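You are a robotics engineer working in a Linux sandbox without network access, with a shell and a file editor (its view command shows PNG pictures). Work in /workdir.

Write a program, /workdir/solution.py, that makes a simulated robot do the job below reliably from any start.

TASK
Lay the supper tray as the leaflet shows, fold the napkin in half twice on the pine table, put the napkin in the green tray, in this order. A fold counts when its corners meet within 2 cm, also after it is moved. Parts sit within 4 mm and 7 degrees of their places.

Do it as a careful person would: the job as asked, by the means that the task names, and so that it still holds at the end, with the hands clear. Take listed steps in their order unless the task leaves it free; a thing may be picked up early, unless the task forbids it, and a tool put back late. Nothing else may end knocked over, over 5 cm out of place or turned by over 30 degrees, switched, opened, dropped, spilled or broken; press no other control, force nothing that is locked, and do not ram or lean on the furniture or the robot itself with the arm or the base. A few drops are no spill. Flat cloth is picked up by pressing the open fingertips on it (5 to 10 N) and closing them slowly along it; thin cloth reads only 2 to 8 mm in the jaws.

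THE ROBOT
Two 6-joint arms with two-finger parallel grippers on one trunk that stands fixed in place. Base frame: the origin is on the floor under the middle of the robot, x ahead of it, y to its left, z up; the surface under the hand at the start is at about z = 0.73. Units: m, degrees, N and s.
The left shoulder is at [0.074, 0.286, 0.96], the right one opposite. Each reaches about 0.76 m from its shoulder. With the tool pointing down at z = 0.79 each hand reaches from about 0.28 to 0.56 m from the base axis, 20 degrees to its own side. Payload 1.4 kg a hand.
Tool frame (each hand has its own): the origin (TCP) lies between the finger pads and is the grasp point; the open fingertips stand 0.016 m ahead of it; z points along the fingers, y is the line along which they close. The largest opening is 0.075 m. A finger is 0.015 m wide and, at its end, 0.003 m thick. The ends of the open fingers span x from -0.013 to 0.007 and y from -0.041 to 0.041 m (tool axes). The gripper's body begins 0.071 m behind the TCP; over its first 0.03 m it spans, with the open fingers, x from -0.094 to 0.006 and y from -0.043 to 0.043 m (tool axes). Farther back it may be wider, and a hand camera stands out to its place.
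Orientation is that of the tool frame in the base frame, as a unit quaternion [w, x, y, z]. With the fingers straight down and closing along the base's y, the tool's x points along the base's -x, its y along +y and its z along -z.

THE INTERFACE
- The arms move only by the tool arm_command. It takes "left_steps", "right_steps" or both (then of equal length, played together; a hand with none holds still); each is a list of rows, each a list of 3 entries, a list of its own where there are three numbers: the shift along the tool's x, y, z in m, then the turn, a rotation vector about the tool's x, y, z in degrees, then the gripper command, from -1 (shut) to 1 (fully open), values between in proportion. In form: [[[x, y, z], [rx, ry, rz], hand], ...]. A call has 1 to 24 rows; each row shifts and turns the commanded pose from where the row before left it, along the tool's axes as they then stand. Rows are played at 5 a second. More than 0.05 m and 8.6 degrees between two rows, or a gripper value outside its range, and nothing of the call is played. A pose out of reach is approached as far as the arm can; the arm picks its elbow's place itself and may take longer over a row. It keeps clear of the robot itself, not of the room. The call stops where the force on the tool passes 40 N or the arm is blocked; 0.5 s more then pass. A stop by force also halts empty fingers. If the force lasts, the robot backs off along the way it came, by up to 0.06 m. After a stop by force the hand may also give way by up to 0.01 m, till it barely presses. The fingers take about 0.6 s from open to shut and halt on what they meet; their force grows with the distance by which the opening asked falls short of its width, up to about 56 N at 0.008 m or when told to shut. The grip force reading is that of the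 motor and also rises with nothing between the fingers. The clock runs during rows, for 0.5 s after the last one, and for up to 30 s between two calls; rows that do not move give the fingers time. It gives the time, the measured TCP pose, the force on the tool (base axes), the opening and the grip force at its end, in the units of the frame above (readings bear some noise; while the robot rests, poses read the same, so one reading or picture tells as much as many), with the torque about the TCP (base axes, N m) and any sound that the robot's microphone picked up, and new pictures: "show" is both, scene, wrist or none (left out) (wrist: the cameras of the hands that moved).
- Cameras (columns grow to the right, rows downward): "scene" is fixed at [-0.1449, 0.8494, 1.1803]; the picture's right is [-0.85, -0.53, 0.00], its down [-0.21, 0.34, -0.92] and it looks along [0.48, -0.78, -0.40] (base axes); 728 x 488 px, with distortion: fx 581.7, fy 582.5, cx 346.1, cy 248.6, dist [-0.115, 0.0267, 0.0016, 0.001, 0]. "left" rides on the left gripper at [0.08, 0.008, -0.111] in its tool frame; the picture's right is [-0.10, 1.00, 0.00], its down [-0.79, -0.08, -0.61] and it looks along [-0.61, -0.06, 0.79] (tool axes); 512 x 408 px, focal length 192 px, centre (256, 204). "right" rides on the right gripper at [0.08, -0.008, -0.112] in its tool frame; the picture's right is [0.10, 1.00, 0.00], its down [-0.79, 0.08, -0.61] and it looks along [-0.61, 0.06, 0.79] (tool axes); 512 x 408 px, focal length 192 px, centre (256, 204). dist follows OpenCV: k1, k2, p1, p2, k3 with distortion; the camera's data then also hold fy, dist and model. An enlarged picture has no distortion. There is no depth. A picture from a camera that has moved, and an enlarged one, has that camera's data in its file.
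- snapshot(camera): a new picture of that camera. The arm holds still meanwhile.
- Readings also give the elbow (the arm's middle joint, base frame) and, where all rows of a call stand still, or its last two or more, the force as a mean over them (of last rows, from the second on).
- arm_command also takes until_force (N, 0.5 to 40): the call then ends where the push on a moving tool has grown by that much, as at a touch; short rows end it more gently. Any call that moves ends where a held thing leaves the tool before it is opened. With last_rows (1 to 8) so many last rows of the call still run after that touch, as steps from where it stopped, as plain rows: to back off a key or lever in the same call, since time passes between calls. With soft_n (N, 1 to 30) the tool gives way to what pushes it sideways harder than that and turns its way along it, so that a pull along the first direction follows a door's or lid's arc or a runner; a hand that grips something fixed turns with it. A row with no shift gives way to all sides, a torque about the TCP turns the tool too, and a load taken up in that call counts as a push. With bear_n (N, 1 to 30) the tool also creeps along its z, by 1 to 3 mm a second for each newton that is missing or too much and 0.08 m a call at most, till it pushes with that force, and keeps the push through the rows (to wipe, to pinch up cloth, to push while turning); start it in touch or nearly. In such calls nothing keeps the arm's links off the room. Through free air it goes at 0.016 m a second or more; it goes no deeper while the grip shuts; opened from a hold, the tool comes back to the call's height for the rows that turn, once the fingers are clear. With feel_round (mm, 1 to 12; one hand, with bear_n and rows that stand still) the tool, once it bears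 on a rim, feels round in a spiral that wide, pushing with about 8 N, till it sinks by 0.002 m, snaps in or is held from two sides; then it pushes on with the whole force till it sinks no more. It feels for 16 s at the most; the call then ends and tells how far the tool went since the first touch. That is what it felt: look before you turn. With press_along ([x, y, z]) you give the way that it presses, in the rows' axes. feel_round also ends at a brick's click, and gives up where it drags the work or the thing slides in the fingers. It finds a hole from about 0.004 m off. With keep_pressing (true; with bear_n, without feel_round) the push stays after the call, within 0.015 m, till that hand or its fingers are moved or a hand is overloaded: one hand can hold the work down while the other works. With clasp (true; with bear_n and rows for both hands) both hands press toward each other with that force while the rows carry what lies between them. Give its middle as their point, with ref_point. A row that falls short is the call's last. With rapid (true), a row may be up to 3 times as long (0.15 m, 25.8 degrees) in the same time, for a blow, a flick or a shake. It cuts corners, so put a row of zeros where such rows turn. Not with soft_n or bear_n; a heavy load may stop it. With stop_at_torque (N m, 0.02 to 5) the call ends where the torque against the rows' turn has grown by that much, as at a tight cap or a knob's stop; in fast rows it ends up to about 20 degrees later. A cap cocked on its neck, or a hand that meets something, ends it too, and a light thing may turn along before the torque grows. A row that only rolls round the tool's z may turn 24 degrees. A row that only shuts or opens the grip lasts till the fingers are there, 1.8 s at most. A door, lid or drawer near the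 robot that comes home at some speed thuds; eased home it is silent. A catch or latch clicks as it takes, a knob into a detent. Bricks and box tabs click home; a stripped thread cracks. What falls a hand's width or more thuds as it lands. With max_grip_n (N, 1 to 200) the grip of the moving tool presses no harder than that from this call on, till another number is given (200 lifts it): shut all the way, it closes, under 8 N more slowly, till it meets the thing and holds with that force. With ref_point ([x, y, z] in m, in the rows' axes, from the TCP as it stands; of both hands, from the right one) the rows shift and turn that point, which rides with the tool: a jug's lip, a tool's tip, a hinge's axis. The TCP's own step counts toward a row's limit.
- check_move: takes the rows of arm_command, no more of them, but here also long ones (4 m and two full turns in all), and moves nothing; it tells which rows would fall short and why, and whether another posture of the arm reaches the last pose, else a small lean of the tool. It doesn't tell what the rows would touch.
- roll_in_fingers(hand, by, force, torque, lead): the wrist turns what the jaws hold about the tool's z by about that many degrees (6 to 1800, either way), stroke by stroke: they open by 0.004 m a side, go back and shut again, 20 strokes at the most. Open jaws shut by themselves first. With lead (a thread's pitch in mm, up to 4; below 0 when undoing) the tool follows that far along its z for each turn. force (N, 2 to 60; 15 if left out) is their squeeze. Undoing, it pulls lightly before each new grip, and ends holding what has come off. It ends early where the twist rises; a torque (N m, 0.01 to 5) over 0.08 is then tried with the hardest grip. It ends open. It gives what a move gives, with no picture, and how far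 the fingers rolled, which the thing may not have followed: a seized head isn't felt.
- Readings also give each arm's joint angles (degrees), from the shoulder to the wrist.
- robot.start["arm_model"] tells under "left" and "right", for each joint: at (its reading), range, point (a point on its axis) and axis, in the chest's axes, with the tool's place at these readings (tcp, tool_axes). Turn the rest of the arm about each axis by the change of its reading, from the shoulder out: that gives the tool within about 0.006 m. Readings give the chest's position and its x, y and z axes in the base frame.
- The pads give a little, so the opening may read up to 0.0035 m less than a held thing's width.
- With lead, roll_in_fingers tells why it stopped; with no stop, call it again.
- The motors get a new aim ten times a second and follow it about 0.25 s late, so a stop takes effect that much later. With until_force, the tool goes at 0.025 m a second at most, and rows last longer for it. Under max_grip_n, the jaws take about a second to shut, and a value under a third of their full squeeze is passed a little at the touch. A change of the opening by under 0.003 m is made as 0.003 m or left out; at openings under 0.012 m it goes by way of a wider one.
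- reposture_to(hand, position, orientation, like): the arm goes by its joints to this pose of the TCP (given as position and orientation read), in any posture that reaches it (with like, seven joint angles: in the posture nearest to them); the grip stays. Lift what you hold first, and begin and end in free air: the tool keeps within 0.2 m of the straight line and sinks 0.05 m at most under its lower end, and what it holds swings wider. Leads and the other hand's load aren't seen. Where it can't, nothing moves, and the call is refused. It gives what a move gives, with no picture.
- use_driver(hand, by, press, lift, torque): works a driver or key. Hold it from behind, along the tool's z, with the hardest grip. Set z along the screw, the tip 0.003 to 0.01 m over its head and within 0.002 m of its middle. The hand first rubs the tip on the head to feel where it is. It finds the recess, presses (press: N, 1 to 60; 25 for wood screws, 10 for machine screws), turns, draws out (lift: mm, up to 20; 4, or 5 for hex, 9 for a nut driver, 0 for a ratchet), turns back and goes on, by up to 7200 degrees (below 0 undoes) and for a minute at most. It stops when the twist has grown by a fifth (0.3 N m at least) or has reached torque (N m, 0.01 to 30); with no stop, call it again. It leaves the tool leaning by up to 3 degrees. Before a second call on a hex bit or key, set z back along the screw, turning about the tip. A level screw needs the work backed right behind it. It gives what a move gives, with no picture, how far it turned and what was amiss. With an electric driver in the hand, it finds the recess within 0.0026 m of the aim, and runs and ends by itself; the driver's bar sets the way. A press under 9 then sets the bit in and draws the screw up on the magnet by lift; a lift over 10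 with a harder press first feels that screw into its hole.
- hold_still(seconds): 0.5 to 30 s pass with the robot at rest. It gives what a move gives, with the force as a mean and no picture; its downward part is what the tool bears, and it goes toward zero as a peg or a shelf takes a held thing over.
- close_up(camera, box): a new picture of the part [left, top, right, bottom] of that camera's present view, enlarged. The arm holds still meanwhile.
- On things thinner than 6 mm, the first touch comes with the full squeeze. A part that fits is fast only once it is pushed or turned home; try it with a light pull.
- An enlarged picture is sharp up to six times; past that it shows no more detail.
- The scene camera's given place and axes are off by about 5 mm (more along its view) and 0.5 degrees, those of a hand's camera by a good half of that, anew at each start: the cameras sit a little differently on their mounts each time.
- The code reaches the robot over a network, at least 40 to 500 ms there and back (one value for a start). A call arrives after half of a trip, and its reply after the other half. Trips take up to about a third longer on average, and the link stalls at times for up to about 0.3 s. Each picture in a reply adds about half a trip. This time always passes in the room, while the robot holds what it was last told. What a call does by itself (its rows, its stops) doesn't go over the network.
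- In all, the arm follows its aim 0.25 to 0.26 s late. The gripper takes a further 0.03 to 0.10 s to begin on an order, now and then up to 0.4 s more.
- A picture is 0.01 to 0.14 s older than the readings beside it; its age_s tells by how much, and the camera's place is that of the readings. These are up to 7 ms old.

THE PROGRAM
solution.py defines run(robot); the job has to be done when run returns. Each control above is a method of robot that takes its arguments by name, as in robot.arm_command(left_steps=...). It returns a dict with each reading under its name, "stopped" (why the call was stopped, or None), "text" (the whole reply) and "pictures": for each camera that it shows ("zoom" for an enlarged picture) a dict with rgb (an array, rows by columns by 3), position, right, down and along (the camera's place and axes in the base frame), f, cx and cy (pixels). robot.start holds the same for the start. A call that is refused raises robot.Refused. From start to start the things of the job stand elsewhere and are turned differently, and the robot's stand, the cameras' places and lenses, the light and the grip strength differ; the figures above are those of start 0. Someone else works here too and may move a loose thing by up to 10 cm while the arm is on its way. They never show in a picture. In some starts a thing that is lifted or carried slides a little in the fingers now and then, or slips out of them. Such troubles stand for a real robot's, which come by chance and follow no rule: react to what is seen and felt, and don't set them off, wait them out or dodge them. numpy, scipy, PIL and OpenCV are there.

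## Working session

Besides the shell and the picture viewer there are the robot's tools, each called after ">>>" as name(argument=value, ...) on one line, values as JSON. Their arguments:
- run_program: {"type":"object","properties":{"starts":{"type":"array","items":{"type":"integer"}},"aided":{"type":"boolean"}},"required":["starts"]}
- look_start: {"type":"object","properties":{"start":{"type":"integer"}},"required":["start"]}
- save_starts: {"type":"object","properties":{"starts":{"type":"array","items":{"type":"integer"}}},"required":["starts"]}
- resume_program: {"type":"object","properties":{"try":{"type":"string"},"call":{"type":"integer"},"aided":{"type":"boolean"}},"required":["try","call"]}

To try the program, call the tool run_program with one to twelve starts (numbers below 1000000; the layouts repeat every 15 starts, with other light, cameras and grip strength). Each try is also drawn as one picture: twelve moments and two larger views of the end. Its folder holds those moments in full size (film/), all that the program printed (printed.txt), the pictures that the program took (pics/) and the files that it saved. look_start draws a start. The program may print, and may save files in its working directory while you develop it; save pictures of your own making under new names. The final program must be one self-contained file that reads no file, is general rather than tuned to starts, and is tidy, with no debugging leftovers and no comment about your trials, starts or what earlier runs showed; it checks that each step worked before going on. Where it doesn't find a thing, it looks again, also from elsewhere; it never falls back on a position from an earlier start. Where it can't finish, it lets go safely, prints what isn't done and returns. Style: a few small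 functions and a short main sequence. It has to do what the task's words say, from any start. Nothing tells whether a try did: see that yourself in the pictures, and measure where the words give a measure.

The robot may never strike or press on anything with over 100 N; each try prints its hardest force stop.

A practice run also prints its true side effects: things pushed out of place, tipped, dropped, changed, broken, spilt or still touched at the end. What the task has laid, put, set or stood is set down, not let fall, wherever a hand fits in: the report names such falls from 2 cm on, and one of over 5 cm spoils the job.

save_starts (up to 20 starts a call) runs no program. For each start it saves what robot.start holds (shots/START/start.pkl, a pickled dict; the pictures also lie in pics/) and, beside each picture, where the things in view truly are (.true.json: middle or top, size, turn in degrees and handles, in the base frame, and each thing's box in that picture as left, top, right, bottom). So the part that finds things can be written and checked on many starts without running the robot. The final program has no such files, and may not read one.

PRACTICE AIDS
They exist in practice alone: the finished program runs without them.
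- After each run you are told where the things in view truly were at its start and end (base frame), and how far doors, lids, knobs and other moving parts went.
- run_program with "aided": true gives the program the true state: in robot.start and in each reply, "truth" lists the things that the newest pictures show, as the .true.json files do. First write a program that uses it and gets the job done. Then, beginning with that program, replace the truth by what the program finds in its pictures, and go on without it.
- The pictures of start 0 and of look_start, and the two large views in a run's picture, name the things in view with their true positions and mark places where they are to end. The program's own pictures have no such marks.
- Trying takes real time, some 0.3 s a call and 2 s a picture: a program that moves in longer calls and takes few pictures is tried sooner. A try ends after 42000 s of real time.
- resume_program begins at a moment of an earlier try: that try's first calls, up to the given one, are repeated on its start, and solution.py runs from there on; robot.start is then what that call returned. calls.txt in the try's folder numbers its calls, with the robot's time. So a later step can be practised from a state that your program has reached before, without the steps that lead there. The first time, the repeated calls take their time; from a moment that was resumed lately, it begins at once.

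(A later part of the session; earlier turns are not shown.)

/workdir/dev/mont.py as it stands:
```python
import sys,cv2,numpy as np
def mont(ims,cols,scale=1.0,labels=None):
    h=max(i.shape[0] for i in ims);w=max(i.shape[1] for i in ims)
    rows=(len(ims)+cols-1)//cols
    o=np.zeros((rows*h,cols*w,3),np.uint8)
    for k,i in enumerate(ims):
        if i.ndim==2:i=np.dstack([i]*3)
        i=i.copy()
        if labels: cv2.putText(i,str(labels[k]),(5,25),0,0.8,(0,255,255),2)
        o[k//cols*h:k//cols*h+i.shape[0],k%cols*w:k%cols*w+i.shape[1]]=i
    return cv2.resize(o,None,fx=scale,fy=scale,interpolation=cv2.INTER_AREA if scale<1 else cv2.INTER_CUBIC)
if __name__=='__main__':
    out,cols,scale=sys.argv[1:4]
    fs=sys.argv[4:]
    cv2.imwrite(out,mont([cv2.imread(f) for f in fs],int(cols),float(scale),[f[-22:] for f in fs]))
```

```bash
cd /workdir && cat src/j_folding.py src/k_main.py
```

```text
# ---------------------------------------------------------------- folding the napkin

def extent(values):
    if len(values) < 10:
        raise Failed("the napkin's edge is not in sight")
    return np.quantile(values, (0.002, 0.998))


def ends_of(view, frame, height=0.0):
    """Where the napkin begins and ends along this frame's y axis."""
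    x, y = cloth_points(from_above(view, TABLE + height), frame).T
    TRACE("NOTE ends", np.round(extent(y[np.abs(x) < 0.02]) * 1e3))  # DEV
    return extent(y[np.abs(x) < 0.02])


def side_of(view, frame):
    """Of the napkin's side at this frame's origin: where it begins and ends along x, and where it lies along y."""
    x, y = cloth_points(from_above(view), frame).T
    outward = y * view.arm.side
    near, far = extent(x[(outward < -0.02) & (outward > -0.06)])
    TRACE("side", view.arm.hand, round(near * 1e3), round(far * 1e3))  # DEV
    return near, far, view.arm.side * extent(outward[np.abs(x) < 0.03])[1]


def from_side(arm, frame, spot, opening):
    """The tool's pose at this spot when it faces the napkin's side as squarely as the arm's reach allows."""
    for yaw in (90, 83, 76):
        with contextlib.suppress(Failed):
            choices = [frame[:3, :3] @ pointing(-arm.side * yaw, tilt) for tilt in range(5, 41, 5)]
            return tips_at(spot, reaching(arm, [spot, spot + HOVER * UP], choices, opening))
    raise Failed("the napkin is out of reach")


def pinch_fold_line(arms, frame):
    """Pinch up a ridge across the napkin's middle, one hand at each side; the hands' axes."""
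    wide, narrow, force, inset, ridge = 0.053, 0.022, 9, 0.016, 0.021
    sides = {arm: frame @ pose((0, arm.side * NAPKIN / 2, 0)) for arm in arms}
    targets = {arm: from_side(arm, frame, apply(sides[arm], (0, -arm.side * inset, CLOTH)), wide) for arm in arms}
    rucked = {}
    for arm, view in hover(targets, wide).items():
        near, far, edge = side_of(view, sides[arm])
        if abs(edge) > 0.025 or abs(near + far) > 0.06:
            spread_napkin(arms, True)
            raise Failed("the napkin's side is not where it was seen")
        spot = apply(sides[arm], ((near + far) / 2 + 0.0015, edge - arm.side * inset, CLOTH))
        targets[arm] = from_side(arm, frame, spot, wide)
        if not -0.012 < far - near - NAPKIN < 0.016:
            rucked[arm] = targets[arm]
    if rucked:
        smooth(rucked)
        spread_napkin(arms, True)
        raise Failed("the napkin does not lie flat under the hands")
    press(targets, force)
    for arm in arms:
        feel_height(arm, CLOTH)
    rub(targets, narrow)
    TRACE("napkin", "gathered")  # DEV
    ease_off(targets, 0.005, 0.011)
    reply = shut(arms, 0.009, show="wrist")
    TRACE("napkin", "pinched")  # DEV
    beyond = [side_of(look(arm, reply), pose(tip(arm) + arm.side * inset * frame[:3, 1], frame[:3, :3]))[1]
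              for arm in arms]
    if np.abs(NAPKIN / 2 - ridge - np.array(beyond)).max() > 0.008 or not all(0.0004 < a.opening < 0.004 for a in arms):
        smooth(targets)
        raise Failed("the fingers do not hold the napkin's middle line")
    return {arm: frame[:3, :3].T @ targets[arm][:3, :3] for arm in arms}


def rub(targets, opening):
    """Slowly close or open the fingers while they press at these poses."""
    stroke({arm: [(target, width, arm.load) for width in np.linspace(arm.asked, opening, 7)[1:]]
            for arm, target in targets.items()})


def smooth(targets):
    """Draw a ridge flat by opening the fingers while they press on either side of it."""
    grip(list(targets), 0.032)
    press(targets, 9)
    rub(targets, WIDE)
    TRACE("napkin", "smoothed")  # DEV
    ease_off(targets, 0.01, 0.03, HOVER)


def place_for_strip(arm):
    """Where the napkin is to lie after its first fold: beyond the tray, its left end in easy reach of this arm."""
    def strain(middles, yaw):
        wrist = middles + (apply(flat_pose(0, 0, 0, yaw), (-0.085, 0.14, 0)) - arm.chain.points[0])[:2]
        too_far = np.maximum(np.linalg.norm(wrist, axis=1) - 0.455, 0)
        return (0.0004 * yaw) ** 2 + 0.015 * (middles[:, 1] - wish[1, 3]) ** 2 + 0.013 * too_far ** 2

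    gaps = {"green tray": 0.05, "tray": 0.022, "stand": 0.025, "leaflet": 0.005}
    wish = flat_pose(arm.estimate.get("tray")[0] + 0.22, -0.125)
    return free_place(arm.estimate, (0.1, NAPKIN / 2), gaps, wish, strain)[0]


def fold_across(arms):
    """The first fold: lift the napkin by its middle line and lay it down with both halves trailing."""
    estimate, frame, place = arms[0].estimate, spread_napkin(arms), place_for_strip(arms[1])
    TRACE("NOTE strip", np.round(place[:2, 3] - [estimate.get("tray")[0], 0], 3), round(yaw_of(place[:3, 0])))  # DEV
    axes = pinch_fold_line(arms, frame)
    half = np.linalg.norm(tip(arms[0]) - tip(arms[1])) / 2 + 0.001
    hem = apply(place, np.linspace((0.1, -half, 0.005), (0.1, half, 0.005), 9))
    run = np.clip(min(box_gaps(estimate, hem + 0.05 * UP, ["leaflet"]).min() - 0.045,
                      0.66 - np.linalg.norm((hem[0] - arms[1].chain.points[0])[:2])), 0, 0.04)
    TRACE("NOTE strip", "run", round(run * 1e3))  # DEV

    def station(arm, base, x, height, lean):
        point = apply(base, (x, arm.side * half, height))
        leans = sorted(range(0, 61, 5), key=lambda other: abs(other - lean))
        return tips_at(point, reaching(arm, [point], [base[:3, :3] @ leaned(axes[arm], AHEAD, a) for a in leans], 0))

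    move({arm: [shifted(arm.tool(), 0.04 * UP), station(arm, frame, 0, 0.175, 10),
                station(arm, place, 0.1 + run, 0.17, 40)] for arm in arms}, step=0.02)
    check_held(arms)
    # On this arc the cloth stays taut, so its hems trail and can't buckle under.
    way = [(0.095 + run, 0.15, 40), (0.0, 0.128, 40), (-0.052, 0.085, 35), (-0.078, 0.035, 25), (-0.09, 0.012, 25)]
    move({arm: [station(arm, place, *stop) for stop in way] for arm in arms}, step=0.02)
    check_held(arms)
    move({arm: [shifted(arm.tool(), (-0.002, 0, 0.004))] for arm in arms}, opening=0.016)
    move({arm: [shifted(arm.tool(), by) for by in ((-0.006, 0, 0.025), (0, 0, 0.075))] for arm in arms}, step=0.015)
    expect_napkin(arms, place[:3, 3])


def scoop_end(arm, end):
    """Gather both layers at this frame's origin: one finger holds them down, the other sweeps in from the table."""
    wide, narrow, force, depth = 0.052, 0.022, 6, 0.044
    axes = reaching(arm, [apply(end, (0, -0.02, height)) for height in (0, HOVER)],
                    [end[:3, :3] @ pointing(0, tilt) for tilt in range(20, 36, 2)], wide)

    def sweep(opening):
        rolled = leaned(axes, -end[:3, 1], np.degrees(step / opening))
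        return finger_at(apply(end, (0, -depth, 2 * CLOTH)), rolled, -end[:3, 1], opening)

    # A thin hold means that the cloth slid away under the inner finger, so that finger is then set lower.
    for step, thinnest in ((0.002, 0.00205), (0.001, 0.0018), (0.0014, 0.0014)):
        end = end @ pose(ends_of(hover({arm: sweep(wide)}, wide)[arm], end)[1] * LEFT)
        press({arm: sweep(wide)}, force)
        feel_height(arm, CLOTH)
        TRACE("tips", arm)  # DEV
        stroke({arm: [(sweep(opening), opening, force) for opening in np.linspace(wide, narrow, 8)[1:]]})
        ease_off({arm: advanced(arm.tool(), 0.3 * difference(arm.tool(), sweep(narrow)))}, 0.004, 0.008)
        TRACE("tips", arm)  # DEV
        shut([arm], 0.007)
        TRACE("tips", arm)  # DEV
        TRACE("picture0", arm)  # DEV
        TRACE("napkin", "scooped")  # DEV
        if thinnest < arm.opening < 0.004:
            return axes
        grip([arm], narrow, 2)
        move({arm: [shifted(arm.tool(), HOVER * UP)]}, step=0.012)
    raise Failed("the fingers do not hold the two layers neatly")


def find_folded(arms, shares, within):
    """The frame of the napkin, which should be folded to these shares of its depth and width."""
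    corners, model = find_napkin(arms)[0], SQUARE * (*shares, 0) * NAPKIN / 2
    frame = frame_of(corners, model)
    if np.linalg.norm(corners - apply(frame, model), axis=1).max() > within:
        raise Failed("the napkin's corners do not meet")
    return frame


def crease(arm, edge, spots, yaw, opening):
    """Press the fold at this frame's origin flat, with the fingertips at these spots."""
    def target(x, y):
        point = apply(edge, (x, y, 3 * CLOTH))
        choices = [edge[:3, :3] @ pointing(yaw, tilt) for tilt in (10, 15, 20, 25, 30, 35, 5)]
        return {arm: tips_at(point, reaching(arm, [point, point + HOVER * UP], choices, opening))}

    edge = edge @ pose(ends_of(hover(target(0, -0.02), opening)[arm], edge, 0.008)[1] * LEFT)
    for spot in spots:
        move({arm: [shifted(target(*spot)[arm], 0.04 * UP)]})
        press(target(*spot), 8)
        ease_off(target(*spot), 0.01, 0.025, 0.04)


def fold_along(arms):
    """The second fold: roll the strip's left end over to its right end, low above the cloth, and stroke it out."""
    left, right = arms
    strip = find_folded(arms, (0.48, 1), 0.02)
    TRACE("napkin", "FOLD1")  # DEV
    move({left: [lookout(0.3, 0.2, 1.02, -10, 15)]})
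    # Left round, the first fold is a stiff tube that would wind up instead of bending over.
    crease(right, strip @ flat_pose(-0.24 * NAPKIN, 0.08, 0, 90), [(x, -0.012) for x in (-0.05, -0.03, 0.03, 0.05)], -90, 0.04)
    TRACE("napkin", "pressed")  # DEV
    axes = scoop_end(right, strip @ pose((-0.005, NAPKIN / 2, 0)))
    end = strip @ pose((0.002, -NAPKIN / 2, 0))
    last = reaching(right, [apply(end, (0, y, 0.01)) for y in (-0.02, 0.04)],
                    [end[:3, :3] @ pointing(0, tilt) for tilt in (20, 25, 30, 15)], 0.016)

    def station(y, height):
        point, share = apply(end, (0, y, height)), np.interp(y, (0.12, 0.25), (1, 0))
        return tips_at(point, reaching(right, [point], [turn(share * turn_of(last @ axes.T)) @ axes], 0))

    way = [(0.279, 0.034), (0.244, 0.052), (0.14, 0.052), (0.08, 0.045)]
    for stops in (way, way[-1:], way[-1:]):
        reply = move({right: [station(*stop) for stop in stops]}, step=0.012, show="wrist")
        check_held([right])
        slid = ends_of(look(right, reply), end)[0]
        end = end @ pose(slid * LEFT)
        if slid > -0.012:
            break
    move({right: [station(0.0455, 0.045), station(0.0335, 0.018)]}, step=0.012)
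    TRACE("napkin", "down")  # DEV
    move({right: [station(0.0315, 0.013)]}, step=0.006, opening=0.016)
    move({right: [station(-0.0225, 0.011), station(-0.0225, 0.05), station(0.02, 0.10)]}, step=0.012)
    TRACE("scene", apply(end, (0, 0.08, 0)), 0.14)  # DEV
    expect_napkin(arms, apply(end, (0, NAPKIN / 4, 0)))


def take_by_fold(arm, edge):
    """Slide one finger under the fold at this frame's origin and shut the other on it; the hand's tilt."""
    wide, lift, outward = 0.04, 0.027, edge[:3, 1]
    axes = reaching(arm, [apply(edge, (0, y, z)) for y, z in ((-0.03, 0.02), (0, 0.02), (0, 0.02 + HOVER))],
                    [edge[:3, :3] @ leaned(pointing(0, tilt), -LEFT, lean)
                     for lean in (58, 52, 45) for tilt in np.arange(5, 41, 2.5)], wide)

    def below(y, height=0.002, opening=wide, flatter=0):
        return finger_at(apply(edge, (0, y, height)), leaned(axes, -outward, flatter), outward, opening)

    more = next((more for more in (8, 4) if ease_of(arm, below(-0.008, lift, 0, more), 0) > 0.7), 0)
    TRACE("NOTE more", more)  # DEV
    for depth in (0.019, 0.029, 0.036):    # a fold that has no overhang gets one when its foot is pushed in
        fold = ends_of(hover({arm: below(0.012)}, wide)[arm], edge, 0.008)[1]
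        if abs(fold) > 0.03:
            raise Failed("the fold is not where it was seen")
        press({arm: below(fold + 0.01)}, 2.5)
        felt = (arm.tool() - below(0))[2, 3]
        stroke({arm: [(below(fold + y, felt + 0.002), wide, 0.3) for y in np.linspace(0.01, -depth - 0.003, 6)]})
        TRACE("drift", "under", {arm: below(fold - depth, felt + 0.002)})  # DEV
        TRACE("tips", arm)  # DEV
        # The better the jaws are in line with the cloth, the less they roll its outer layer round the fold.
        rows = [(0.008, wide, more / 2)] + [(lift - 0.3 * width, width, more) for width in np.linspace(wide, 0, 7)]
        stroke({arm: [(below(fold - depth, felt + height, width, flatter), width, 0) for height, width, flatter in rows]})
        TRACE("tips", arm)  # DEV
        TRACE("HELD", round(arm.opening * 1e3, 1))  # DEV
        TRACE("napkin", "held")  # DEV
        if holding(arm):
            return np.degrees(np.arcsin(edge[:3, 0] @ axes[:, 2]))
    raise Failed("the fingers do not get hold of the fold")


def draw_into_tray(arm, tilt):
    """Draw the napkin over the green tray's rim, its open end trailing, and lay it down inside."""
    green = arm.estimate.where("green tray")

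    def station(y, height, lean):
        for ahead, back, raised in itertools.product((0, 0.01, 0.025), range(0, 41, 8), (0, 12, 24)):
            axes = green[:3, :3] @ leaned(pointing(0, tilt - back), -LEFT, lean - raised)
            target = tips_at(apply(green, (ahead, y, height)), axes)
            if ease_of(arm, target, 0.016) > 0.6 and allowed(arm, [shifted(target, -0.005 * AHEAD)], arm.asked):
                TRACE("station", ahead, back, raised)  # DEV
                return target
        raise Failed("the green tray is out of reach")

    move({arm: [shifted(arm.tool(), (0, 0.02, 0.03))]}, step=0.012)
    for stop in [(-0.17, 0.075, 42), (-0.07, 0.065, 42), (0, 0.055, 42), (0.066, 0.04, 30), (0.07, 0.025, 25)]:
        move({arm: [station(*stop)]}, step=0.016)
        check_held([arm])
    TRACE("scene", tip(arm) - (0, 0.06, 0.02), 0.17)  # DEV
    TRACE("napkin", "carried")  # DEV
    grip([arm], 0.016, 2)
    for stop in [(0.1, 0.07, 25), (0.08, 0.13, 12)]:
        move({arm: [station(*stop)]}, step=0.02)


def put_away(arms):
    """Crease the napkin's last fold, take it there and put it in the green tray."""
    left, right = arms
    edge = find_folded(arms, (0.48, 0.51), 0.027) @ pose(NAPKIN / 4 * LEFT)
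    TRACE("napkin", "FOLD2")  # DEV
    crease(right, edge, [(x, -0.02) for x in (0.04, -0.04, 0)], 0, 0.014)    # so that it can't roll when it is gripped
    TRACE("napkin", "creased")  # DEV
    move({right: [shifted(right.tool(), (-0.035, 0, 0.065)), lookout(0.33, -0.33, 0.95, 20, 5)]})
    TRACE("scene", edge[:3, 3], 0.12)  # DEV
    draw_into_tray(left, take_by_fold(left, edge))
    inside = np.abs(cloth_points(overview(arms), left.estimate.where("green tray"))).max(axis=1) < GREEN_HALF + 0.01
    TRACE("NOTE inside", round(inside.mean(), 3), len(inside))  # DEV
    TRACE("scene", left.estimate.get("green tray")[:3], 0.14)  # DEV
    TRACE("napkin", "TRAY")  # DEV
    if inside.mean() < 0.95:
        raise Failed("the napkin is not inside the green tray")


# ---------------------------------------------------------------- the job

def leave_cloth(arms):
    """Open the fingers and raise the hands that are near the table."""
    rows = {}
    for arm in arms:
        if tip(arm)[2] < CLEAR:
            arm.load, eased = 0.0, advanced(arm.aim, difference(arm.aim, arm.reading) / 2)
            rows[arm] = [(eased, arm.asked)] + [(shifted(arm.reading, height * UP), max(arm.asked, 0.02))
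                                                for height in (0.003, 0.006, 0.02, 0.04, 0.06)]
    if rows:
        play(rows)


def attempt(step, arms):
    """Do a step with the napkin, and try again if it fails."""
    for tries_left in reversed(range(6)):
        try:
            return step(arms)
        except Failed as trouble:
            leave_cloth(arms)
            if not tries_left:
                raise
            print(f"Trying again: {trouble}")


def lay_tray(arms):
    left, right = arms
    move({left: [lookout(0.33, 0.4, 0.93, 0)]})
    search(right, list(VESSELS))
    for name in VESSELS:
        lay(right, name, seen=True)
    travel(right, shifted(right.tool(), HOVER * UP), WIDE)
    expect_napkin(arms, sum(left.estimate.get(name)[:3] for name in TRAYS) / 2 + 0.12 * AHEAD)
    attempt(spread_napkin, arms)    # it may cover a chopstick
    move({left: [shifted(left.tool(), 0.05 * LEFT), lookout(0.33, 0.4, 0.93, 0)]})
    for name in STICKS:
        lay(right, name)
    for tries in range(6):
        square_sticks(right)
        wrong = misplaced(right, min(0.0034 + 0.0002 * tries, 0.004))
        TRACE("final", right)  # DEV
        if not wrong:
            return
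        for name in wrong:
            if tries % 3 == 2 or not in_place(right.estimate, name, 0.0034, across=0.5):
                lay(right, name, seen=True)
    raise Failed(f"the {wrong[0]} is not in its place")


def run(robot):
    estimate = Estimate()
    arms = [Arm(robot, hand, estimate) for hand in HANDS]
    TRACE("arms", arms)  # DEV
    undone = ["laying the tray", "the first fold", "the second fold", "putting the napkin in the green tray"]
    try:
        survey(arms)
        lay_tray(arms)
        for step in (fold_across, fold_along, put_away):
            undone.pop(0)
            attempt(step, arms)
    except (Failed, robot.Refused) as trouble:
        print(f"Not done: {', '.join(undone)} ({trouble})")
        for arm in arms:
            with contextlib.suppress(robot.Refused):
                let_go(arm)
```

```bash
cd /workdir && cat src/a_base.py src/d_moving.py src/e_survey.py
```

```text
"""Lay the supper tray, fold the napkin twice and put it in the green tray.

The arms' readings are several degrees off, so each picture of a known thing
also refines a model of each arm's errors. All poses are 4 x 4 matrices in the
base frame, and are true poses unless they are called readings.
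"""
import contextlib
import functools
import itertools
from collections import namedtuple

import cv2
import numpy as np
from scipy import ndimage, signal
from scipy.spatial.transform import Rotation

TABLE = 0.73
HANDS = ("left", "right")
WIDE = 0.075    # largest opening of the jaws
TIP = 0.016     # how far the fingertips stand ahead of the TCP
STRETCHED = np.radians(25)    # with less bend in its elbow an arm no longer follows well
AHEAD, LEFT, UP = np.eye(3)


class Failed(Exception):
    """A step of the job could not be done."""


# ---------------------------------------------------------------- geometry

def unit(v):
    return v / np.maximum(np.linalg.norm(v, axis=-1, keepdims=True), 1e-12)


def turn(rotvec):
    return cv2.Rodrigues(np.array(rotvec, float))[0]


def turn_of(rotation):
    return Rotation.from_matrix(rotation).as_rotvec()


def pose(position=(0, 0, 0), rotation=np.eye(3)):
    result = np.eye(4)
    result[:3, :3], result[:3, 3] = rotation, position
    return result


def flat_pose(x, y, z=TABLE, yaw=0.0):
    return pose((x, y, z), turn(UP * np.radians(yaw)))


def yaw_of(direction):
    return np.degrees(np.arctan2(direction[1], direction[0]))


def level(frame):
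    return flat_pose(*frame[:3, 3], yaw_of(frame[:3, 0]))


def lean_of(frame):
    return np.degrees(np.arccos(np.clip(frame[2, 2], -1, 1)))


def apply(frame, points):
    return np.asarray(points) @ frame[:3, :3].T + frame[:3, 3]


def shifted(frame, by):
    return pose(frame[:3, 3] + by, frame[:3, :3])


def difference(a, b):
    """The shift and the turn, in base axes, that lead from pose a to pose b."""
    return np.r_[b[:3, 3] - a[:3, 3], turn_of(b[:3, :3] @ a[:3, :3].T)]


def advanced(frame, by):
    return pose(frame[:3, 3] + by[:3], turn(by[3:]) @ frame[:3, :3])


def pointing(yaw, tilt=0.0, roll=0.0):
    """Tool axes with the fingers leaning from straight down: by tilt toward yaw, by roll to the left of it."""
    return Rotation.from_euler("ZXY", [yaw, roll, 180 - tilt], degrees=True).as_matrix()


def tips_at(point, rotation):
    return pose(point - TIP * rotation[:, 2], rotation)


def finger_at(point, rotation, side, opening):
    """The tool's pose when the tip of the finger on that side is at the point."""
    return tips_at(point - rotation[:, 1] * np.sign(rotation[:, 1] @ side) * opening / 2, rotation)


def leaned(rotation, toward, degrees):
    return turn(np.cross(toward, UP) * np.radians(degrees)) @ rotation


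def circle(radius, count=48):
    angles = np.linspace(0, 2 * np.pi, count, endpoint=False)
    return radius * np.c_[np.cos(angles), np.sin(angles), np.zeros(count)]


class Chain:
    """Kinematics of one arm; joint angles are in radians."""

    def __init__(self, model, chest):
        self.used = [j for j, axis in enumerate(model["axis"]) if any(axis)]
        self.axes = unit(np.array(model["axis"])[self.used])
        self.points = np.array(model["point"])[self.used] + chest
        self.home = np.radians(model["at"])[self.used]
        self.limits = np.radians(model["range"])[self.used]
        self.tool = pose(model["tcp"] + chest, turn(turn_of(np.transpose(model["tool_axes"]))))

    def forward(self, joints):
        """The tool's pose and its Jacobian."""
        frame, axes, points = np.eye(4), [], []
        for axis, point, angle in zip(self.axes, self.points, joints - self.home):
            axes.append(frame[:3, :3] @ axis)
            points.append(apply(frame, point))
            rotation = turn(axis * angle)
            frame = frame @ pose(point - rotation @ point, rotation)
        frame = frame @ self.tool
        return frame, np.c_[np.cross(axes, frame[:3, 3] - points), axes].T

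    def inverse(self, target, joints):
        """Joint angles that come nearest to the target, and the distance left over."""
        for _ in range(25):
            frame, jacobian = self.forward(joints)
            error = difference(frame, target)
            if np.abs(error).max() < 2e-5:
                break
            step = jacobian.T @ np.linalg.solve(jacobian @ jacobian.T + 1e-5 * np.eye(6), error)
            joints = joints + step * min(1.0, 0.5 / np.abs(step).max())
            joints[2] = max(joints[2], STRETCHED - 0.15)
        return joints, np.linalg.norm(error)


class Estimate:
    """A Kalman filter over named groups of unknowns."""

    def __init__(self):
        self.mean, self.cov, self.slots = np.zeros(0), np.zeros((0, 0)), {}

    def reset(self, name, mean, sigma):
        if name not in self.slots:
            self.slots[name] = len(self.mean) + np.arange(len(sigma))
            self.mean = np.pad(self.mean, (0, len(sigma)))
            self.cov = np.pad(self.cov, (0, len(sigma)))
        self.fade(name, 0.0, sigma)
        self.mean[self.slots[name]] = mean

    def fade(self, name, kept, sigma):
        """Keep only a share of a group, and add new uncertainty to it."""
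        slot = self.slots[name]
        self.mean[slot] *= kept
        self.cov[slot] *= kept
        self.cov[:, slot] *= kept
        self.cov[slot, slot] += np.square(sigma)

    def get(self, name, mean=None):
        return (self.mean if mean is None else mean)[self.slots[name]]

    def put(self, name, frame, sigma):
        self.reset(name, np.r_[frame[:3, 3], turn_of(frame[:3, :3])], sigma)

    def where(self, name, mean=None):
        values = self.get(name, mean)
        return pose(values[:3], turn(values[3:]))

    def solve(self, residuals, names, mean, outlier):
        """A robust Gauss-Newton step from mean; the result is not yet taken over."""
        errors = residuals(mean)
        jacobian = np.zeros((len(errors), len(mean)))
        for i in np.concatenate([self.slots[name] for name in names]):
            nudged = mean.copy()
            nudged[i] += 1e-6
            jacobian[:, i] = (residuals(nudged) - errors) / 1e-6
        prior, step = np.linalg.inv(self.cov), np.zeros(len(mean))
        for scale in outlier * np.array([4, 2, 1, 1, 1]):
            weighted = jacobian.T / (1 + ((errors + jacobian @ step) / scale) ** 2) ** 2
            cov = np.linalg.inv(prior + weighted @ jacobian)
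            step = cov @ (prior @ (self.mean - mean) - weighted @ errors)
        return mean + step, (cov + cov.T) / 2

    def update(self, residuals, names, outlier):
        self.mean, self.cov = self.solve(residuals, names, self.mean, outlier)


# ---------------------------------------------------------------- moving

PLAY = np.radians(0.45)    # how far a joint at rest may lag behind its command


def row(begin, end, opening):
    step = np.linalg.inv(begin) @ end
    return [step[:3, 3].tolist(), np.degrees(turn_of(step[:3, :3])).tolist(),
            float(np.clip(2 * opening / WIDE - 1, -1, 1))]


def allowed(arm, path, opening):
    """Whether the arm can pass through these poses, with a little to spare toward the robot's body."""
    if min(map(arm.room, path)) < 1:
        return False
    readings = [arm.aim] + [arm.reading_for(shifted(target, (-0.005, 0, 0))) for target in path]
    steps = [row(a, b, opening) for a, b in zip(readings, readings[1:])]
    return "fall short" not in arm.robot.check_move(**{arm.hand + "_steps": steps})["text"]


def play(rows, show="none", **options):
    """Send each arm's rows of (reading, opening); the reply to the last call."""
    count = max(map(len, rows.values()))
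    for first in range(0, count, 24):
        steps = {}
        for arm, own in rows.items():
            for reading, arm.asked in own[first:first + 24]:
                reading = arm.drawn_in(reading)
                steps.setdefault(arm.hand + "_steps", []).append(row(arm.aim, reading, arm.asked))
                arm.aim = reading
        reply = arm.robot.arm_command(**steps, show=show if first + 24 >= count else "none", **options)
        reply["stopped"] = reply["stopped"] or next((key for key in reply if "out of reach" in key), None)
        for arm in rows:
            arm.read(reply)
            jacobian = arm.chain.forward(arm.joints)[1]
            lag = np.clip(np.linalg.pinv(jacobian) @ difference(arm.reading, arm.aim), -PLAY, PLAY)
            if reply["stopped"]:
                arm.aim, arm.load = arm.reading, 0.0
            elif not arm.load:
                arm.aim = advanced(arm.reading, jacobian @ lag)
        if reply["stopped"]:
            break
    return reply


def move(paths, step=0.03, opening=None, **options):
    """Lead each arm through its poses, the arms in step with each other; the opening is for the last leg."""
    rows, stations = {arm: [(arm.aim, None)] for arm in paths}, list(zip(*paths.values()))
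    for targets in stations:
        for arm, target in zip(paths, targets):
            arm.check_reach(target)
        legs = {arm: (rows[arm][-1][0], difference(rows[arm][-1][0], arm.reading_for(target)))
                for arm, target in zip(paths, targets)}
        count = 1 + int(max(max(np.linalg.norm(way[:3]) / step, np.linalg.norm(way[3:]) / 0.14)
                            for _, way in legs.values()))
        for arm, (begin, way) in legs.items():
            jaws = opening if opening is not None and targets is stations[-1] else arm.asked
            rows[arm] += [(advanced(begin, way * (i + 1) / count), jaws) for i in range(count)]
    settling = 3 if "show" in options else 0    # a picture is older than its readings
    reply = play({arm: own[1:] + settling * own[-1:] for arm, own in rows.items()}, **options)
    if reply["stopped"] and "until_force" not in options:
        raise Failed(f"a move was stopped: {reply['stopped']}")
    return reply


def grip(arms, opening, count=1, **options):
    return play({arm: [(arm.aim, value) for value in np.linspace(arm.asked, opening, count + 1)[1:]]
                 for arm in arms}, **options)


def holding(arm):
    return arm.asked < 0.001 < arm.opening


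def steer(targets):
    """A short move, reckoned from where the hands have got to, which makes up for the joints' friction."""
    errors = {arm: difference(arm.tool(), target) for arm, target in targets.items()}
    count = 1 + int(max(np.linalg.norm(error * [1, 1, 1, 0.1, 0.1, 0.1]) for error in errors.values()) / 0.007)
    reply = play({arm: [(advanced(arm.aim, error * (i + 1) / count), arm.asked) for i in range(count)]
                  for arm, error in errors.items()})
    TRACE("steer", *[np.round(difference(t, a.tool())[:3] * 1e3, 1) for a, t in targets.items()])  # DEV
    if reply["stopped"]:
        raise Failed(f"a move was stopped: {reply['stopped']}")


def glance(arm, around=None):
    """A new picture from this hand: all of its view, or enlarged to just hold the points."""
    if around is None:
        return View(arm, arm.robot.snapshot(camera=arm.hand)["pictures"][arm.hand])
    lens = arm.robot.start["pictures"][arm.hand]
    size = np.array(lens["rgb"].shape[1::-1])
    local = apply(np.linalg.inv(arm.tool() @ arm.camera_in_tool()), around)
    pixels = lens["f"] * local[:, :2] / np.maximum(local[:, 2:], 1e-3) + [lens["cx"], lens["cy"]]
    low = np.clip(pixels.min(axis=0), 0, size - 64)
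    box = np.r_[low, np.clip(pixels.max(axis=0), low + 64, size)]
    return View(arm, arm.robot.close_up(camera=arm.hand, box=[int(v) for v in box])["pictures"]["zoom"])


# ---------------------------------------------------------------- looking round

# Poses (x, y, z, yaw, tilt, roll) of the left and the right hand, well above all that stands on the table.
LOOKOUTS = [
    ((0.33, 0.28, 0.93, 0, -5, 0), (0.30, -0.28, 0.93, 0, -5, 0)),
    ((0.38, 0.28, 0.90, 70, 5, 0), (0.36, -0.20, 0.88, -75, 10, 0)),
    ((0.35, -0.08, 0.90, -5, -5, -20), (0.45, -0.32, 0.93, 0, 0, 0)),
    ((0.40, 0.28, 0.88, -75, 15, 0), (0.38, -0.30, 0.88, 70, 15, 0)),
]
ON_TABLE = [0.05, 0.05, 1e-4, 1e-4, 1e-4, 0.2]    # how uncertain the place and the turn of a tray are at first
TRAYS = {"tray": ("red", TRAY_HALF, 0.008), "green tray": ("green", (GREEN_HALF, GREEN_HALF), 0.02)}


def lookout(x, y, z, *angles):
    return pose((x, y, z), pointing(*angles))


def find_tray(view, name, known):
    """Search the whole view for one of the trays; if its place is known, this tells the arm's errors."""
    estimate, (colour, half, height) = view.arm.estimate, TRAYS[name]
    masks = from_above(view, TABLE + height)
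    score, x, y, yaw = best_match(masks[colour], ~masks[colour], masks["seen"], [rectangle(*half)], range(-40, 45, 8))
    TRACE("find", name, np.round([score, x, y, yaw], 3))  # DEV
    if score < 0.5:
        return False
    before = estimate.mean.copy(), estimate.cov.copy(), dict(estimate.slots)
    if not known:
        estimate.put(name, flat_pose(x, y, TABLE, yaw), ON_TABLE)
    middle = view.pixels((x, y, TABLE))
    mean, _ = estimate.solve(lambda m: (view.pixels(estimate.get(name, m)[:3], view.camera(m)) - middle) / 4,
                             [view.arm.hand, name], estimate.mean, 99)
    if (known and fit(view, name, 0.014, mean=mean)) or fit(view, name, 0.025, mean=mean):
        return True
    estimate.mean, estimate.cov, estimate.slots = before
    return False


def find_wall(view):
    """Where the table ends to the right of the tray, counted from the tray's middle."""
    estimate, masks = view.arm.estimate, from_above(view)
    x, y = estimate.get("tray")[:2]
    rows, ys = np.abs(GRID[:, 0, 0] - x - 0.15) < 0.2, GRID[0, :, 1]
    bare = masks["wood"][rows].sum(axis=0) <= 0.25 * masks["seen"][rows].sum(axis=0)
    wall = ys[bare & (ys < y - TRAY_HALF[1] - 0.02)].max()
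    TRACE("wall", wall - y)  # DEV
    return wall - y


def overview(arms):
    """The colour masks of the whole table, each half as the hand above it sees it."""
    estimate = arms[0].estimate
    x = max(estimate.get("tray")[0] - 0.02, 0.27)
    y = (estimate.get("tray")[1] + estimate.get("green tray")[1]) / 2
    reply = move({arm: [lookout(x, y + 0.15 * arm.side, 1.03, -8 * arm.side, 15)] for arm in arms},
                 step=0.04, opening=WIDE, show="wrist")
    views = [View(arm, reply["pictures"][arm.hand]) for arm in arms]
    for view, (nearer, farther) in zip(views[::-1], itertools.permutations(TRAYS)):
        if not fit(view, nearer, 0.012):
            find_tray(view, nearer, False)
        fit(view, farther, 0.012)
    left, right = map(from_above, views)
    on_left = left["seen"] & ((GRID[..., 1] > y) | ~right["seen"])
    return {name: np.where(on_left, left[name], right[name]) for name in left if name != "rgb"}


def find_obstacles(estimate, masks):
    """Find the chopsticks' stand by its dark rails, and the leaflet by its lower edge."""
    ahead, left = np.moveaxis(GRID - estimate.get("tray")[:2], -1, 0)
    dark = masks["brown"] & (left > TRAY_HALF[1] + 0.01) & (ahead < 0.2)
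    rails = [rectangle(0.014, 0.06), *(rectangle(0.035, 0.006) + (0, y) for y in (-0.063, 0.063))]
    score, x, y, yaw = best_match(dark, ~dark, masks["seen"], rails, range(-40, 41, 4))
    TRACE("stand", np.round([score, x, y, yaw], 3))  # DEV
    if score > 0.25:
        estimate.put("stand", flat_pose(x, y, TABLE, yaw), [0.01] * 6)
    paper = ndimage.binary_opening(masks["white"], iterations=3) & (ahead > 0.2)
    foot = paper & np.roll(masks["wood"] | masks["cloth"], 7, axis=0)
    depth, width = BOXES["leaflet"].half
    score, x, y, yaw = best_match(foot, ~foot, masks["seen"], [rectangle(0.005, width)], range(-30, 31, 2))
    TRACE("leaflet", np.round([score, x, y, yaw], 3))  # DEV
    if score > 0.25:
        estimate.put("leaflet", flat_pose(x, y, TABLE, yaw) @ pose((depth - 0.007, 0, 0)), [0.01] * 6)


def survey(arms):
    """Look at the trays from several sides, which finds them and tells the arms' errors."""
    reply, known, walls, views = arms[0].robot.start, set(), [], {arm: [] for arm in arms}
    for poses in [None] + LOOKOUTS:
        if poses:
            reply = move({arm: [lookout(*p)] for arm, p in zip(arms, poses)}, show="wrist")
        for arm, nearest in zip(arms[::-1], TRAYS):
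            view = View(arm, reply["pictures"][arm.hand])
            views[arm].append(view)
            for name in dict.fromkeys([nearest, "tray"]):
                if (name == nearest or name in known) and find_tray(view, name, name in known):
                    known.add(name)
            if nearest == "tray" and "tray" in known:
                walls.append(find_wall(view))
    for arm in arms:
        view = View(arm, reply["pictures"][arm.hand])
        view.rgb = np.mean([v.rgb for v in views[arm]], axis=0)
        fit_fingers(view)
    if len(known) < len(TRAYS):
        raise Failed("the trays were not found")
    arm.estimate.reset("wall", arm.estimate.get("tray")[1] + np.median(walls), [0.01])
    find_obstacles(arm.estimate, overview(arms))
```

```bash
cd /workdir; cat dev/head.py
```

```text
# ================================================================ dev harness
import sys, pickle, time, traceback, base64, zlib
np.set_printoptions(linewidth=200, suppress=True, precision=4)
A = np.array
class Rec:
    def __init__(s, robot):
        s.r = robot; s.start = robot.start; s.Refused = robot.Refused; s.log = [('start', {}, robot.start, None)]; s.last = dict(robot.start); s.arms = []; s.T = {}; s.note(robot.start); s.extra = {}; s.t0 = time.time()
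    def note(s, r):
        st = [t for t in r.get('truth') or [] if t['name'] == 'long chopstick']
        if st: s.T['sticks'] = st
        for t in r.get('truth') or []: s.T[t['name']] = t
    def state(s):
        if not s.arms: return None
        e = s.arms[0].estimate
        return pickle.dumps((e.__dict__, [{k: v for k, v in a.__dict__.items() if k not in ('robot', 'estimate', 'chain')} for a in s.arms], s.extra))
    def __getattr__(s, n):
        def f(**k):
            st = s.state()
            if time.time() - s.t0 > 2700: raise RuntimeError('wall time')
            r = getattr(s.r, n)(**k); s.last.update(r); s.note(r)
            q = dict(r); q['pictures'] = {c: {**p, 'rgb': cv2.imencode('.jpg', p['rgb'], [cv2.IMWRITE_JPEG_QUALITY, 94, cv2.IMWRITE_JPEG_SAMPLING_FACTOR, cv2.IMWRITE_JPEG_SAMPLING_FACTOR_444])[1].ravel()} for c, p in (r.get('pictures') or {}).items()}
            s.log.append((n, k, q, st))
            o = {a: b for a, b in k.items() if not a.endswith('_steps') and b != 'none'}
            if 't' in r and n != 'snapshot':
                print('#%d t=%.1f' % (len(s.log) - 1, r['t']), o or '', r.get('stopped') or '', *['%s%d %s F%s o=%.1f g=%.0f' % (h[0], len(k[h + '_steps']), np.round(r[h + '_position'], 3), r[h + '_force'], r[h + '_opening'] * 1e3, r[h + '_grip_force']) for h in HANDS if h + '_steps' in k])
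            elif n == 'check_move': 'fall short' in r['text'] and print('#%d' % (len(s.log) - 1), r['text'][:110])
            else: print('#%d' % (len(s.log) - 1), n, o)
            return r
        return f
REC = [None]
def TRACE(kind, *a):
    if kind == 'fit':
        view, name, mean, points, pixels, found, matched, res = a
        d = difference(view.arm.tool(), view.arm.tool(mean=mean)); e = view.arm.estimate
        print('   fit', view.arm.hand[0], name, len(found), int(found.sum()), int(matched), round(float(np.median(abs(res))), 2), 'arm', np.round(d[:3] * 1e3, 1), np.round(np.degrees(d[3:]), 1), 'at', np.round(e.get(name, mean)[:3], 4), np.round(np.degrees(e.get(name, mean)[3:]), 1))
    elif kind == 'final':
        for n in PLACES: print('FINAL', end=''); TRACE('error', a[0], n)
        print()
    elif kind == 'picture0': a[0].robot.snapshot(camera=a[0].hand)
    elif kind == 'arms': REC[0].arms = a[0]
    elif kind == 'picture': a[0].robot.snapshot(camera=a[0].hand); TRACE('error', *a)
    elif kind == 'error':
        arm, n = a; e = arm.estimate; T = REC[0].T
        if 'supper tray' not in T: return
        tr = T['supper tray']; W = np.linalg.inv(flat_pose(*tr['centre'][:2], TABLE, tr['yaw'] + 90)); L = np.linalg.inv(e.where('tray')) @ e.where(n)
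        h = VESSELS[n].height / 2 if n in VESSELS else 0; c = apply(L, [0, 0, h])
        t = T[n] if n in VESSELS else min(T['sticks'], key=lambda t: np.linalg.norm(apply(W, t['centre']) - c))
        print('   ERR', n, 'est-true', np.round((c - apply(W, t['centre'])) * 1e3, 1), 'true-place', np.round((apply(W, t['centre']) - PLACES[n] - UP * h) * 1e3, 1), 'tilt', round(lean_of(L), 1), t.get('tilt'), 'yaw', round(yaw_of(L[:3, 0]), 1), t.get('yaw'))
    elif kind == 'drift': print('   drift', a[0], *['%s%s' % ((d[:3] * 1e3).round(1), np.degrees(d[3:]).round(1)) for d in (difference(g, m.tool()) for m, g in a[1].items())])
    elif kind == 'tips': a[0].robot.close_up(camera=a[0].hand, box=[126, 70, 386, 278])
    elif kind == 'napkin':
        t = REC[0].T.get('napkin')
        if t: print('  napkin', a[0], t['own_corners'], t['top_z'], t['lies_open'])
    elif kind == 'corners':
        t = REC[0].T.get('napkin'); print('   corners', (a[0][:, :2] * 1e3).round().astype(int).tolist(), *[(np.array(x) * 1).tolist() for x in a[1:]])
        if t: print('  napkin seen', t['own_corners'], t['top_z'], t['lies_open'])
    elif kind == 'caught':
        T = REC[0].T
        if 'napkin' in T: g = T['green tray']; print('   NOTE caught', np.round(apply(np.linalg.inv(flat_pose(*g['centre'][:2], TABLE, g['yaw'] + 90)), T['napkin']['own_corners'][2]) * 1e3), g['centre'], g['yaw'], g.get('tilt'))
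    elif kind == 'scene': scene_zoom(*a)
    elif kind == 'truth':
        for n in a:
            t = REC[0].T.get(n)
            for t in (t if isinstance(t, list) else [t] if t else []): print('   TRUTH', n, {k: v for k, v in t.items() if k not in ('name', 'box', 'size', 'corners')})
    else: print('  ', kind, *a)
def scene_zoom(p, w):
    r = REC[0]; c = r.start['pictures']['scene']; d = A(p) - c['position']
    x, y = d @ c['right'] / (d @ c['along']), d @ c['down'] / (d @ c['along']); s = 1 + c['dist'][0] * (x * x + y * y)
    u = A([c['f'] * x * s + c['cx'], c['f'] * y * s + c['cy']]); h = w * c['f'] / np.linalg.norm(d); H, W = c['rgb'].shape[:2]
    try: r.close_up(camera='scene', box=[int(max(0, u[0] - h)), int(max(0, u[1] - h * .67)), int(min(W, u[0] + h)), int(min(H, u[1] + h * .67))])
    except r.Refused as e: print(e)
def resume(rec):
    now = rec.start; k = min(BLOBS, key=lambda k: np.linalg.norm(np.r_[now['left_position'], now['right_position']] - BLOBS[k][0]))
    start, state, T = pickle.loads(zlib.decompress(base64.b64decode(BLOBS[k][1]))); rec.start = start; rec.T = {**T, **rec.T}; rec.log[0] = ('start', {}, {**start, 'truth': list(T.values())}, None)
    e, arms_state, rec.extra = pickle.loads(state); est = Estimate(); arms = [Arm(rec, h, est) for h in HANDS]; est.__dict__.update(e)
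    for a, d in zip(arms, arms_state): a.__dict__.update(d); a.aim = a.reading; a.load = 0; a.asked = a.opening * (a.opening > .009)
    rec.arms = arms
    return arms, k
_run = globals().get('run')
def run(robot):
    sys.stdout = open('out.txt', 'w', buffering=1)
    rec = REC[0] = Rec(robot); t0 = time.time(); c0 = time.process_time()
    try: (globals().get('main') or _run)(rec)
    except Exception: traceback.print_exc(file=sys.stdout)
    finally: pickle.dump(rec.log, open('log.pkl', 'wb')); print('wall', time.time() - t0, 'cpu', time.process_time() - c0)
```

```bash
cd /workdir/dev && python3 show2.py 3 0.9 058_246:216l,265l,286l,306l 058_231:222l 058_250:231l && cat show2.py | head -40
```

```text
import sys,pickle,cv2
from mont import mont
# show2.py cols scale run:i,j,a-b[cam] ...
ims=[];lab=[]
for a in sys.argv[3:]:
    run,idx=a.split(':'); log=pickle.load(open('/workdir/runs/'+run.replace('_','_start')+'/log.pkl','rb'))
    for t in idx.split(','):
        cam=t[-1] if t[-1].isalpha() else ''; t=t.rstrip('lrs'); lo,hi=(t.split('-')*2)[:2]
        for i in range(int(lo),min(int(hi)+1,len(log))):
            for c,p in (log[i][2].get('pictures') or {}).items():
                c=log[i][1].get('camera',c)
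                if cam and c[0]!=cam: continue
                im=p['rgb']; im=(cv2.imdecode(im,1) if im.ndim==1 else im)[...,::-1]
                f=min(512/im.shape[1],408/im.shape[0])
                if f<1: im=cv2.resize(im,None,fx=f,fy=f,interpolation=cv2.INTER_AREA)
                ims.append(im);lab.append(f'{run.split("_")[1]}:{i}{c[0]}')
cv2.imwrite('/workdir/dev/m1.jpg',mont(ims,int(sys.argv[1]),float(sys.argv[2]),lab))
```

View /workdir/dev/m1.jpg

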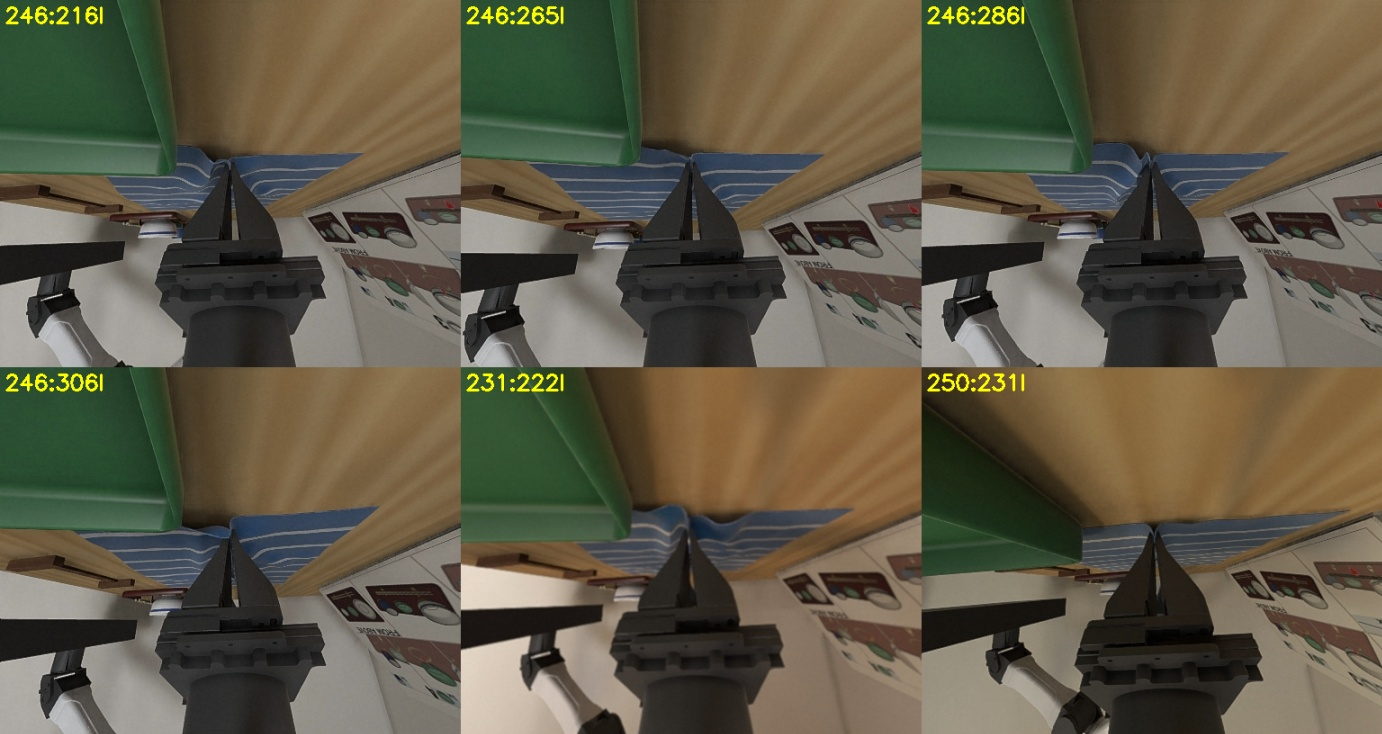

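```bash
cd /workdir/dev && cat t95.py; python3 t95.py 058 | cut -c1-220
```

```text
import glob,re,ast,numpy as np,sys
for g in sys.argv[1:]:
  for d in sorted(glob.glob('/workdir/runs/%s_start*'%g)):
    t=open(d+'/out.txt').read(); s=int(d.split('start')[-1])
    for m in re.finditer(r'napkin gathered (\[\[.*\]\])',t):
        before=re.findall(r'side (?:left|right) (\S+) (\S+)',t[:m.start()])[-2:]
        rest=t[m.end():]; h=re.search(r'HELD (.*)',rest)[1]; p=re.search(r'napkin pinched (\[\[.*\]\])',rest); after=re.findall(r'side (?:left|right) (\S+) (\S+)',rest[p.end():])[:2]
        c=np.array(ast.literal_eval(p[1]))*1e3; g_=np.array(ast.literal_eval(m[1]))*1e3
        nxt=re.search(r'napkin (gathered|FOLD1|smoothed) (\[\[.*\]\])',rest); nxt=nxt or (0,"smoothed",p[1]); f=np.array(ast.literal_eval(nxt[2]))*1e3
        u=(f[1]-f[0])/np.linalg.norm(f[1]-f[0]); R=np.array([[u[1],-u[0]],[u[0],u[1]]])
        res='c2 %s c3 %s'%((R@(f[2]-f[1])[:2]).round().astype(int),(R@(f[3]-f[0])[:2]).round().astype(int)) if nxt[1]=='FOLD1' else 'REJECT'
        L=lambda c:'%d/%d'%(np.linalg.norm(c[1]-c[2]),np.linalg.norm(c[0]-c[3]))
        print(s,'L%d'%(s%15),'len',*[int(b)-int(a) for a,b in before],'g',L(g_),'p',L(c),h.replace(' ',''),'seen',*['%s,%s'%a for a in after],res)
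230 L5 len 314 320 g 290/297 p 288/279 [1.9,1.7][8.7,10.9] seen -143,135 -141,133 c2 [-2  7] c3 [-3  9]
231 L6 len 317 316 g 283/287 p 274/278 [1.8,1.8][14.6,9.4] seen -62,143 -140,140 c2 [-16  19] c3 [-7 20]
234 L9 len 327 319 g 287/293 p 286/282 [1.6,1.6][8.6,11.8] seen -150,142 -142,140 c2 [-11   8] c3 [ 0 14]
235 L10 len 318 318 g 289/290 p 287/281 [1.6,1.6][13.3,13.0] seen -86,138 -141,138 c2 [-3  8] c3 [-1  7]
237 L12 len 321 323 g 289/290 p 286/281 [2.0,1.8][9.0,12.4] seen -143,143 -145,139 c2 [-4  7] c3 [-3  7]
242 L2 len 317 314 g 284/293 p 284/276 [1.9,1.9][11.2,12.4] seen -147,141 -139,141 c2 [-4  6] c3 [-5 10]
244 L4 len 322 318 g 292/289 p 302/277 [0.0,1.7][13.1,9.5] seen -160,153 -146,137 REJECT
244 L4 len 325 315 g 288/288 p 282/278 [2.0,1.7][7.9,8.4] seen -153,142 -147,138 c2 [-10   1] c3 [-4  9]
245 L5 len 322 320 g 297/287 p 286/280 [1.9,1.6][9.7,10.2] seen -142,136 -141,137 c2 [-1  7] c3 [-2  7]
246 L6 len 319 317 g 281/286 p 247/278 [1.9,1.9][8.9,10.5] seen -54,124 -142,139 REJECT
246 L6 len 317 316 g 283/282 p 271/279 [2.6,1.9][9.7,11.8] seen -144,126 -143,138 REJECT
246 L6 len 312 317 g 283/284 p 238/284 [2.2,1.9][7.8,13.1] seen -120,127 -144,139 REJECT
246 L6 len 314 316 g 277/285 p 264/278 [2.2,1.9][10.4,10.2] seen -143,126 -143,139 REJECT
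250 L10 len 317 321 g 288/287 p 285/281 [1.7,1.7][6.9,10.6] seen -81,146 -141,134 c2 [-39  22] c3 [-4 25]
257 L2 len 321 325 g 288/290 p 284/279 [1.7,1.9][12.1,10.5] seen -147,138 -146,138 c2 [-4  2] c3 [-5  4]
```

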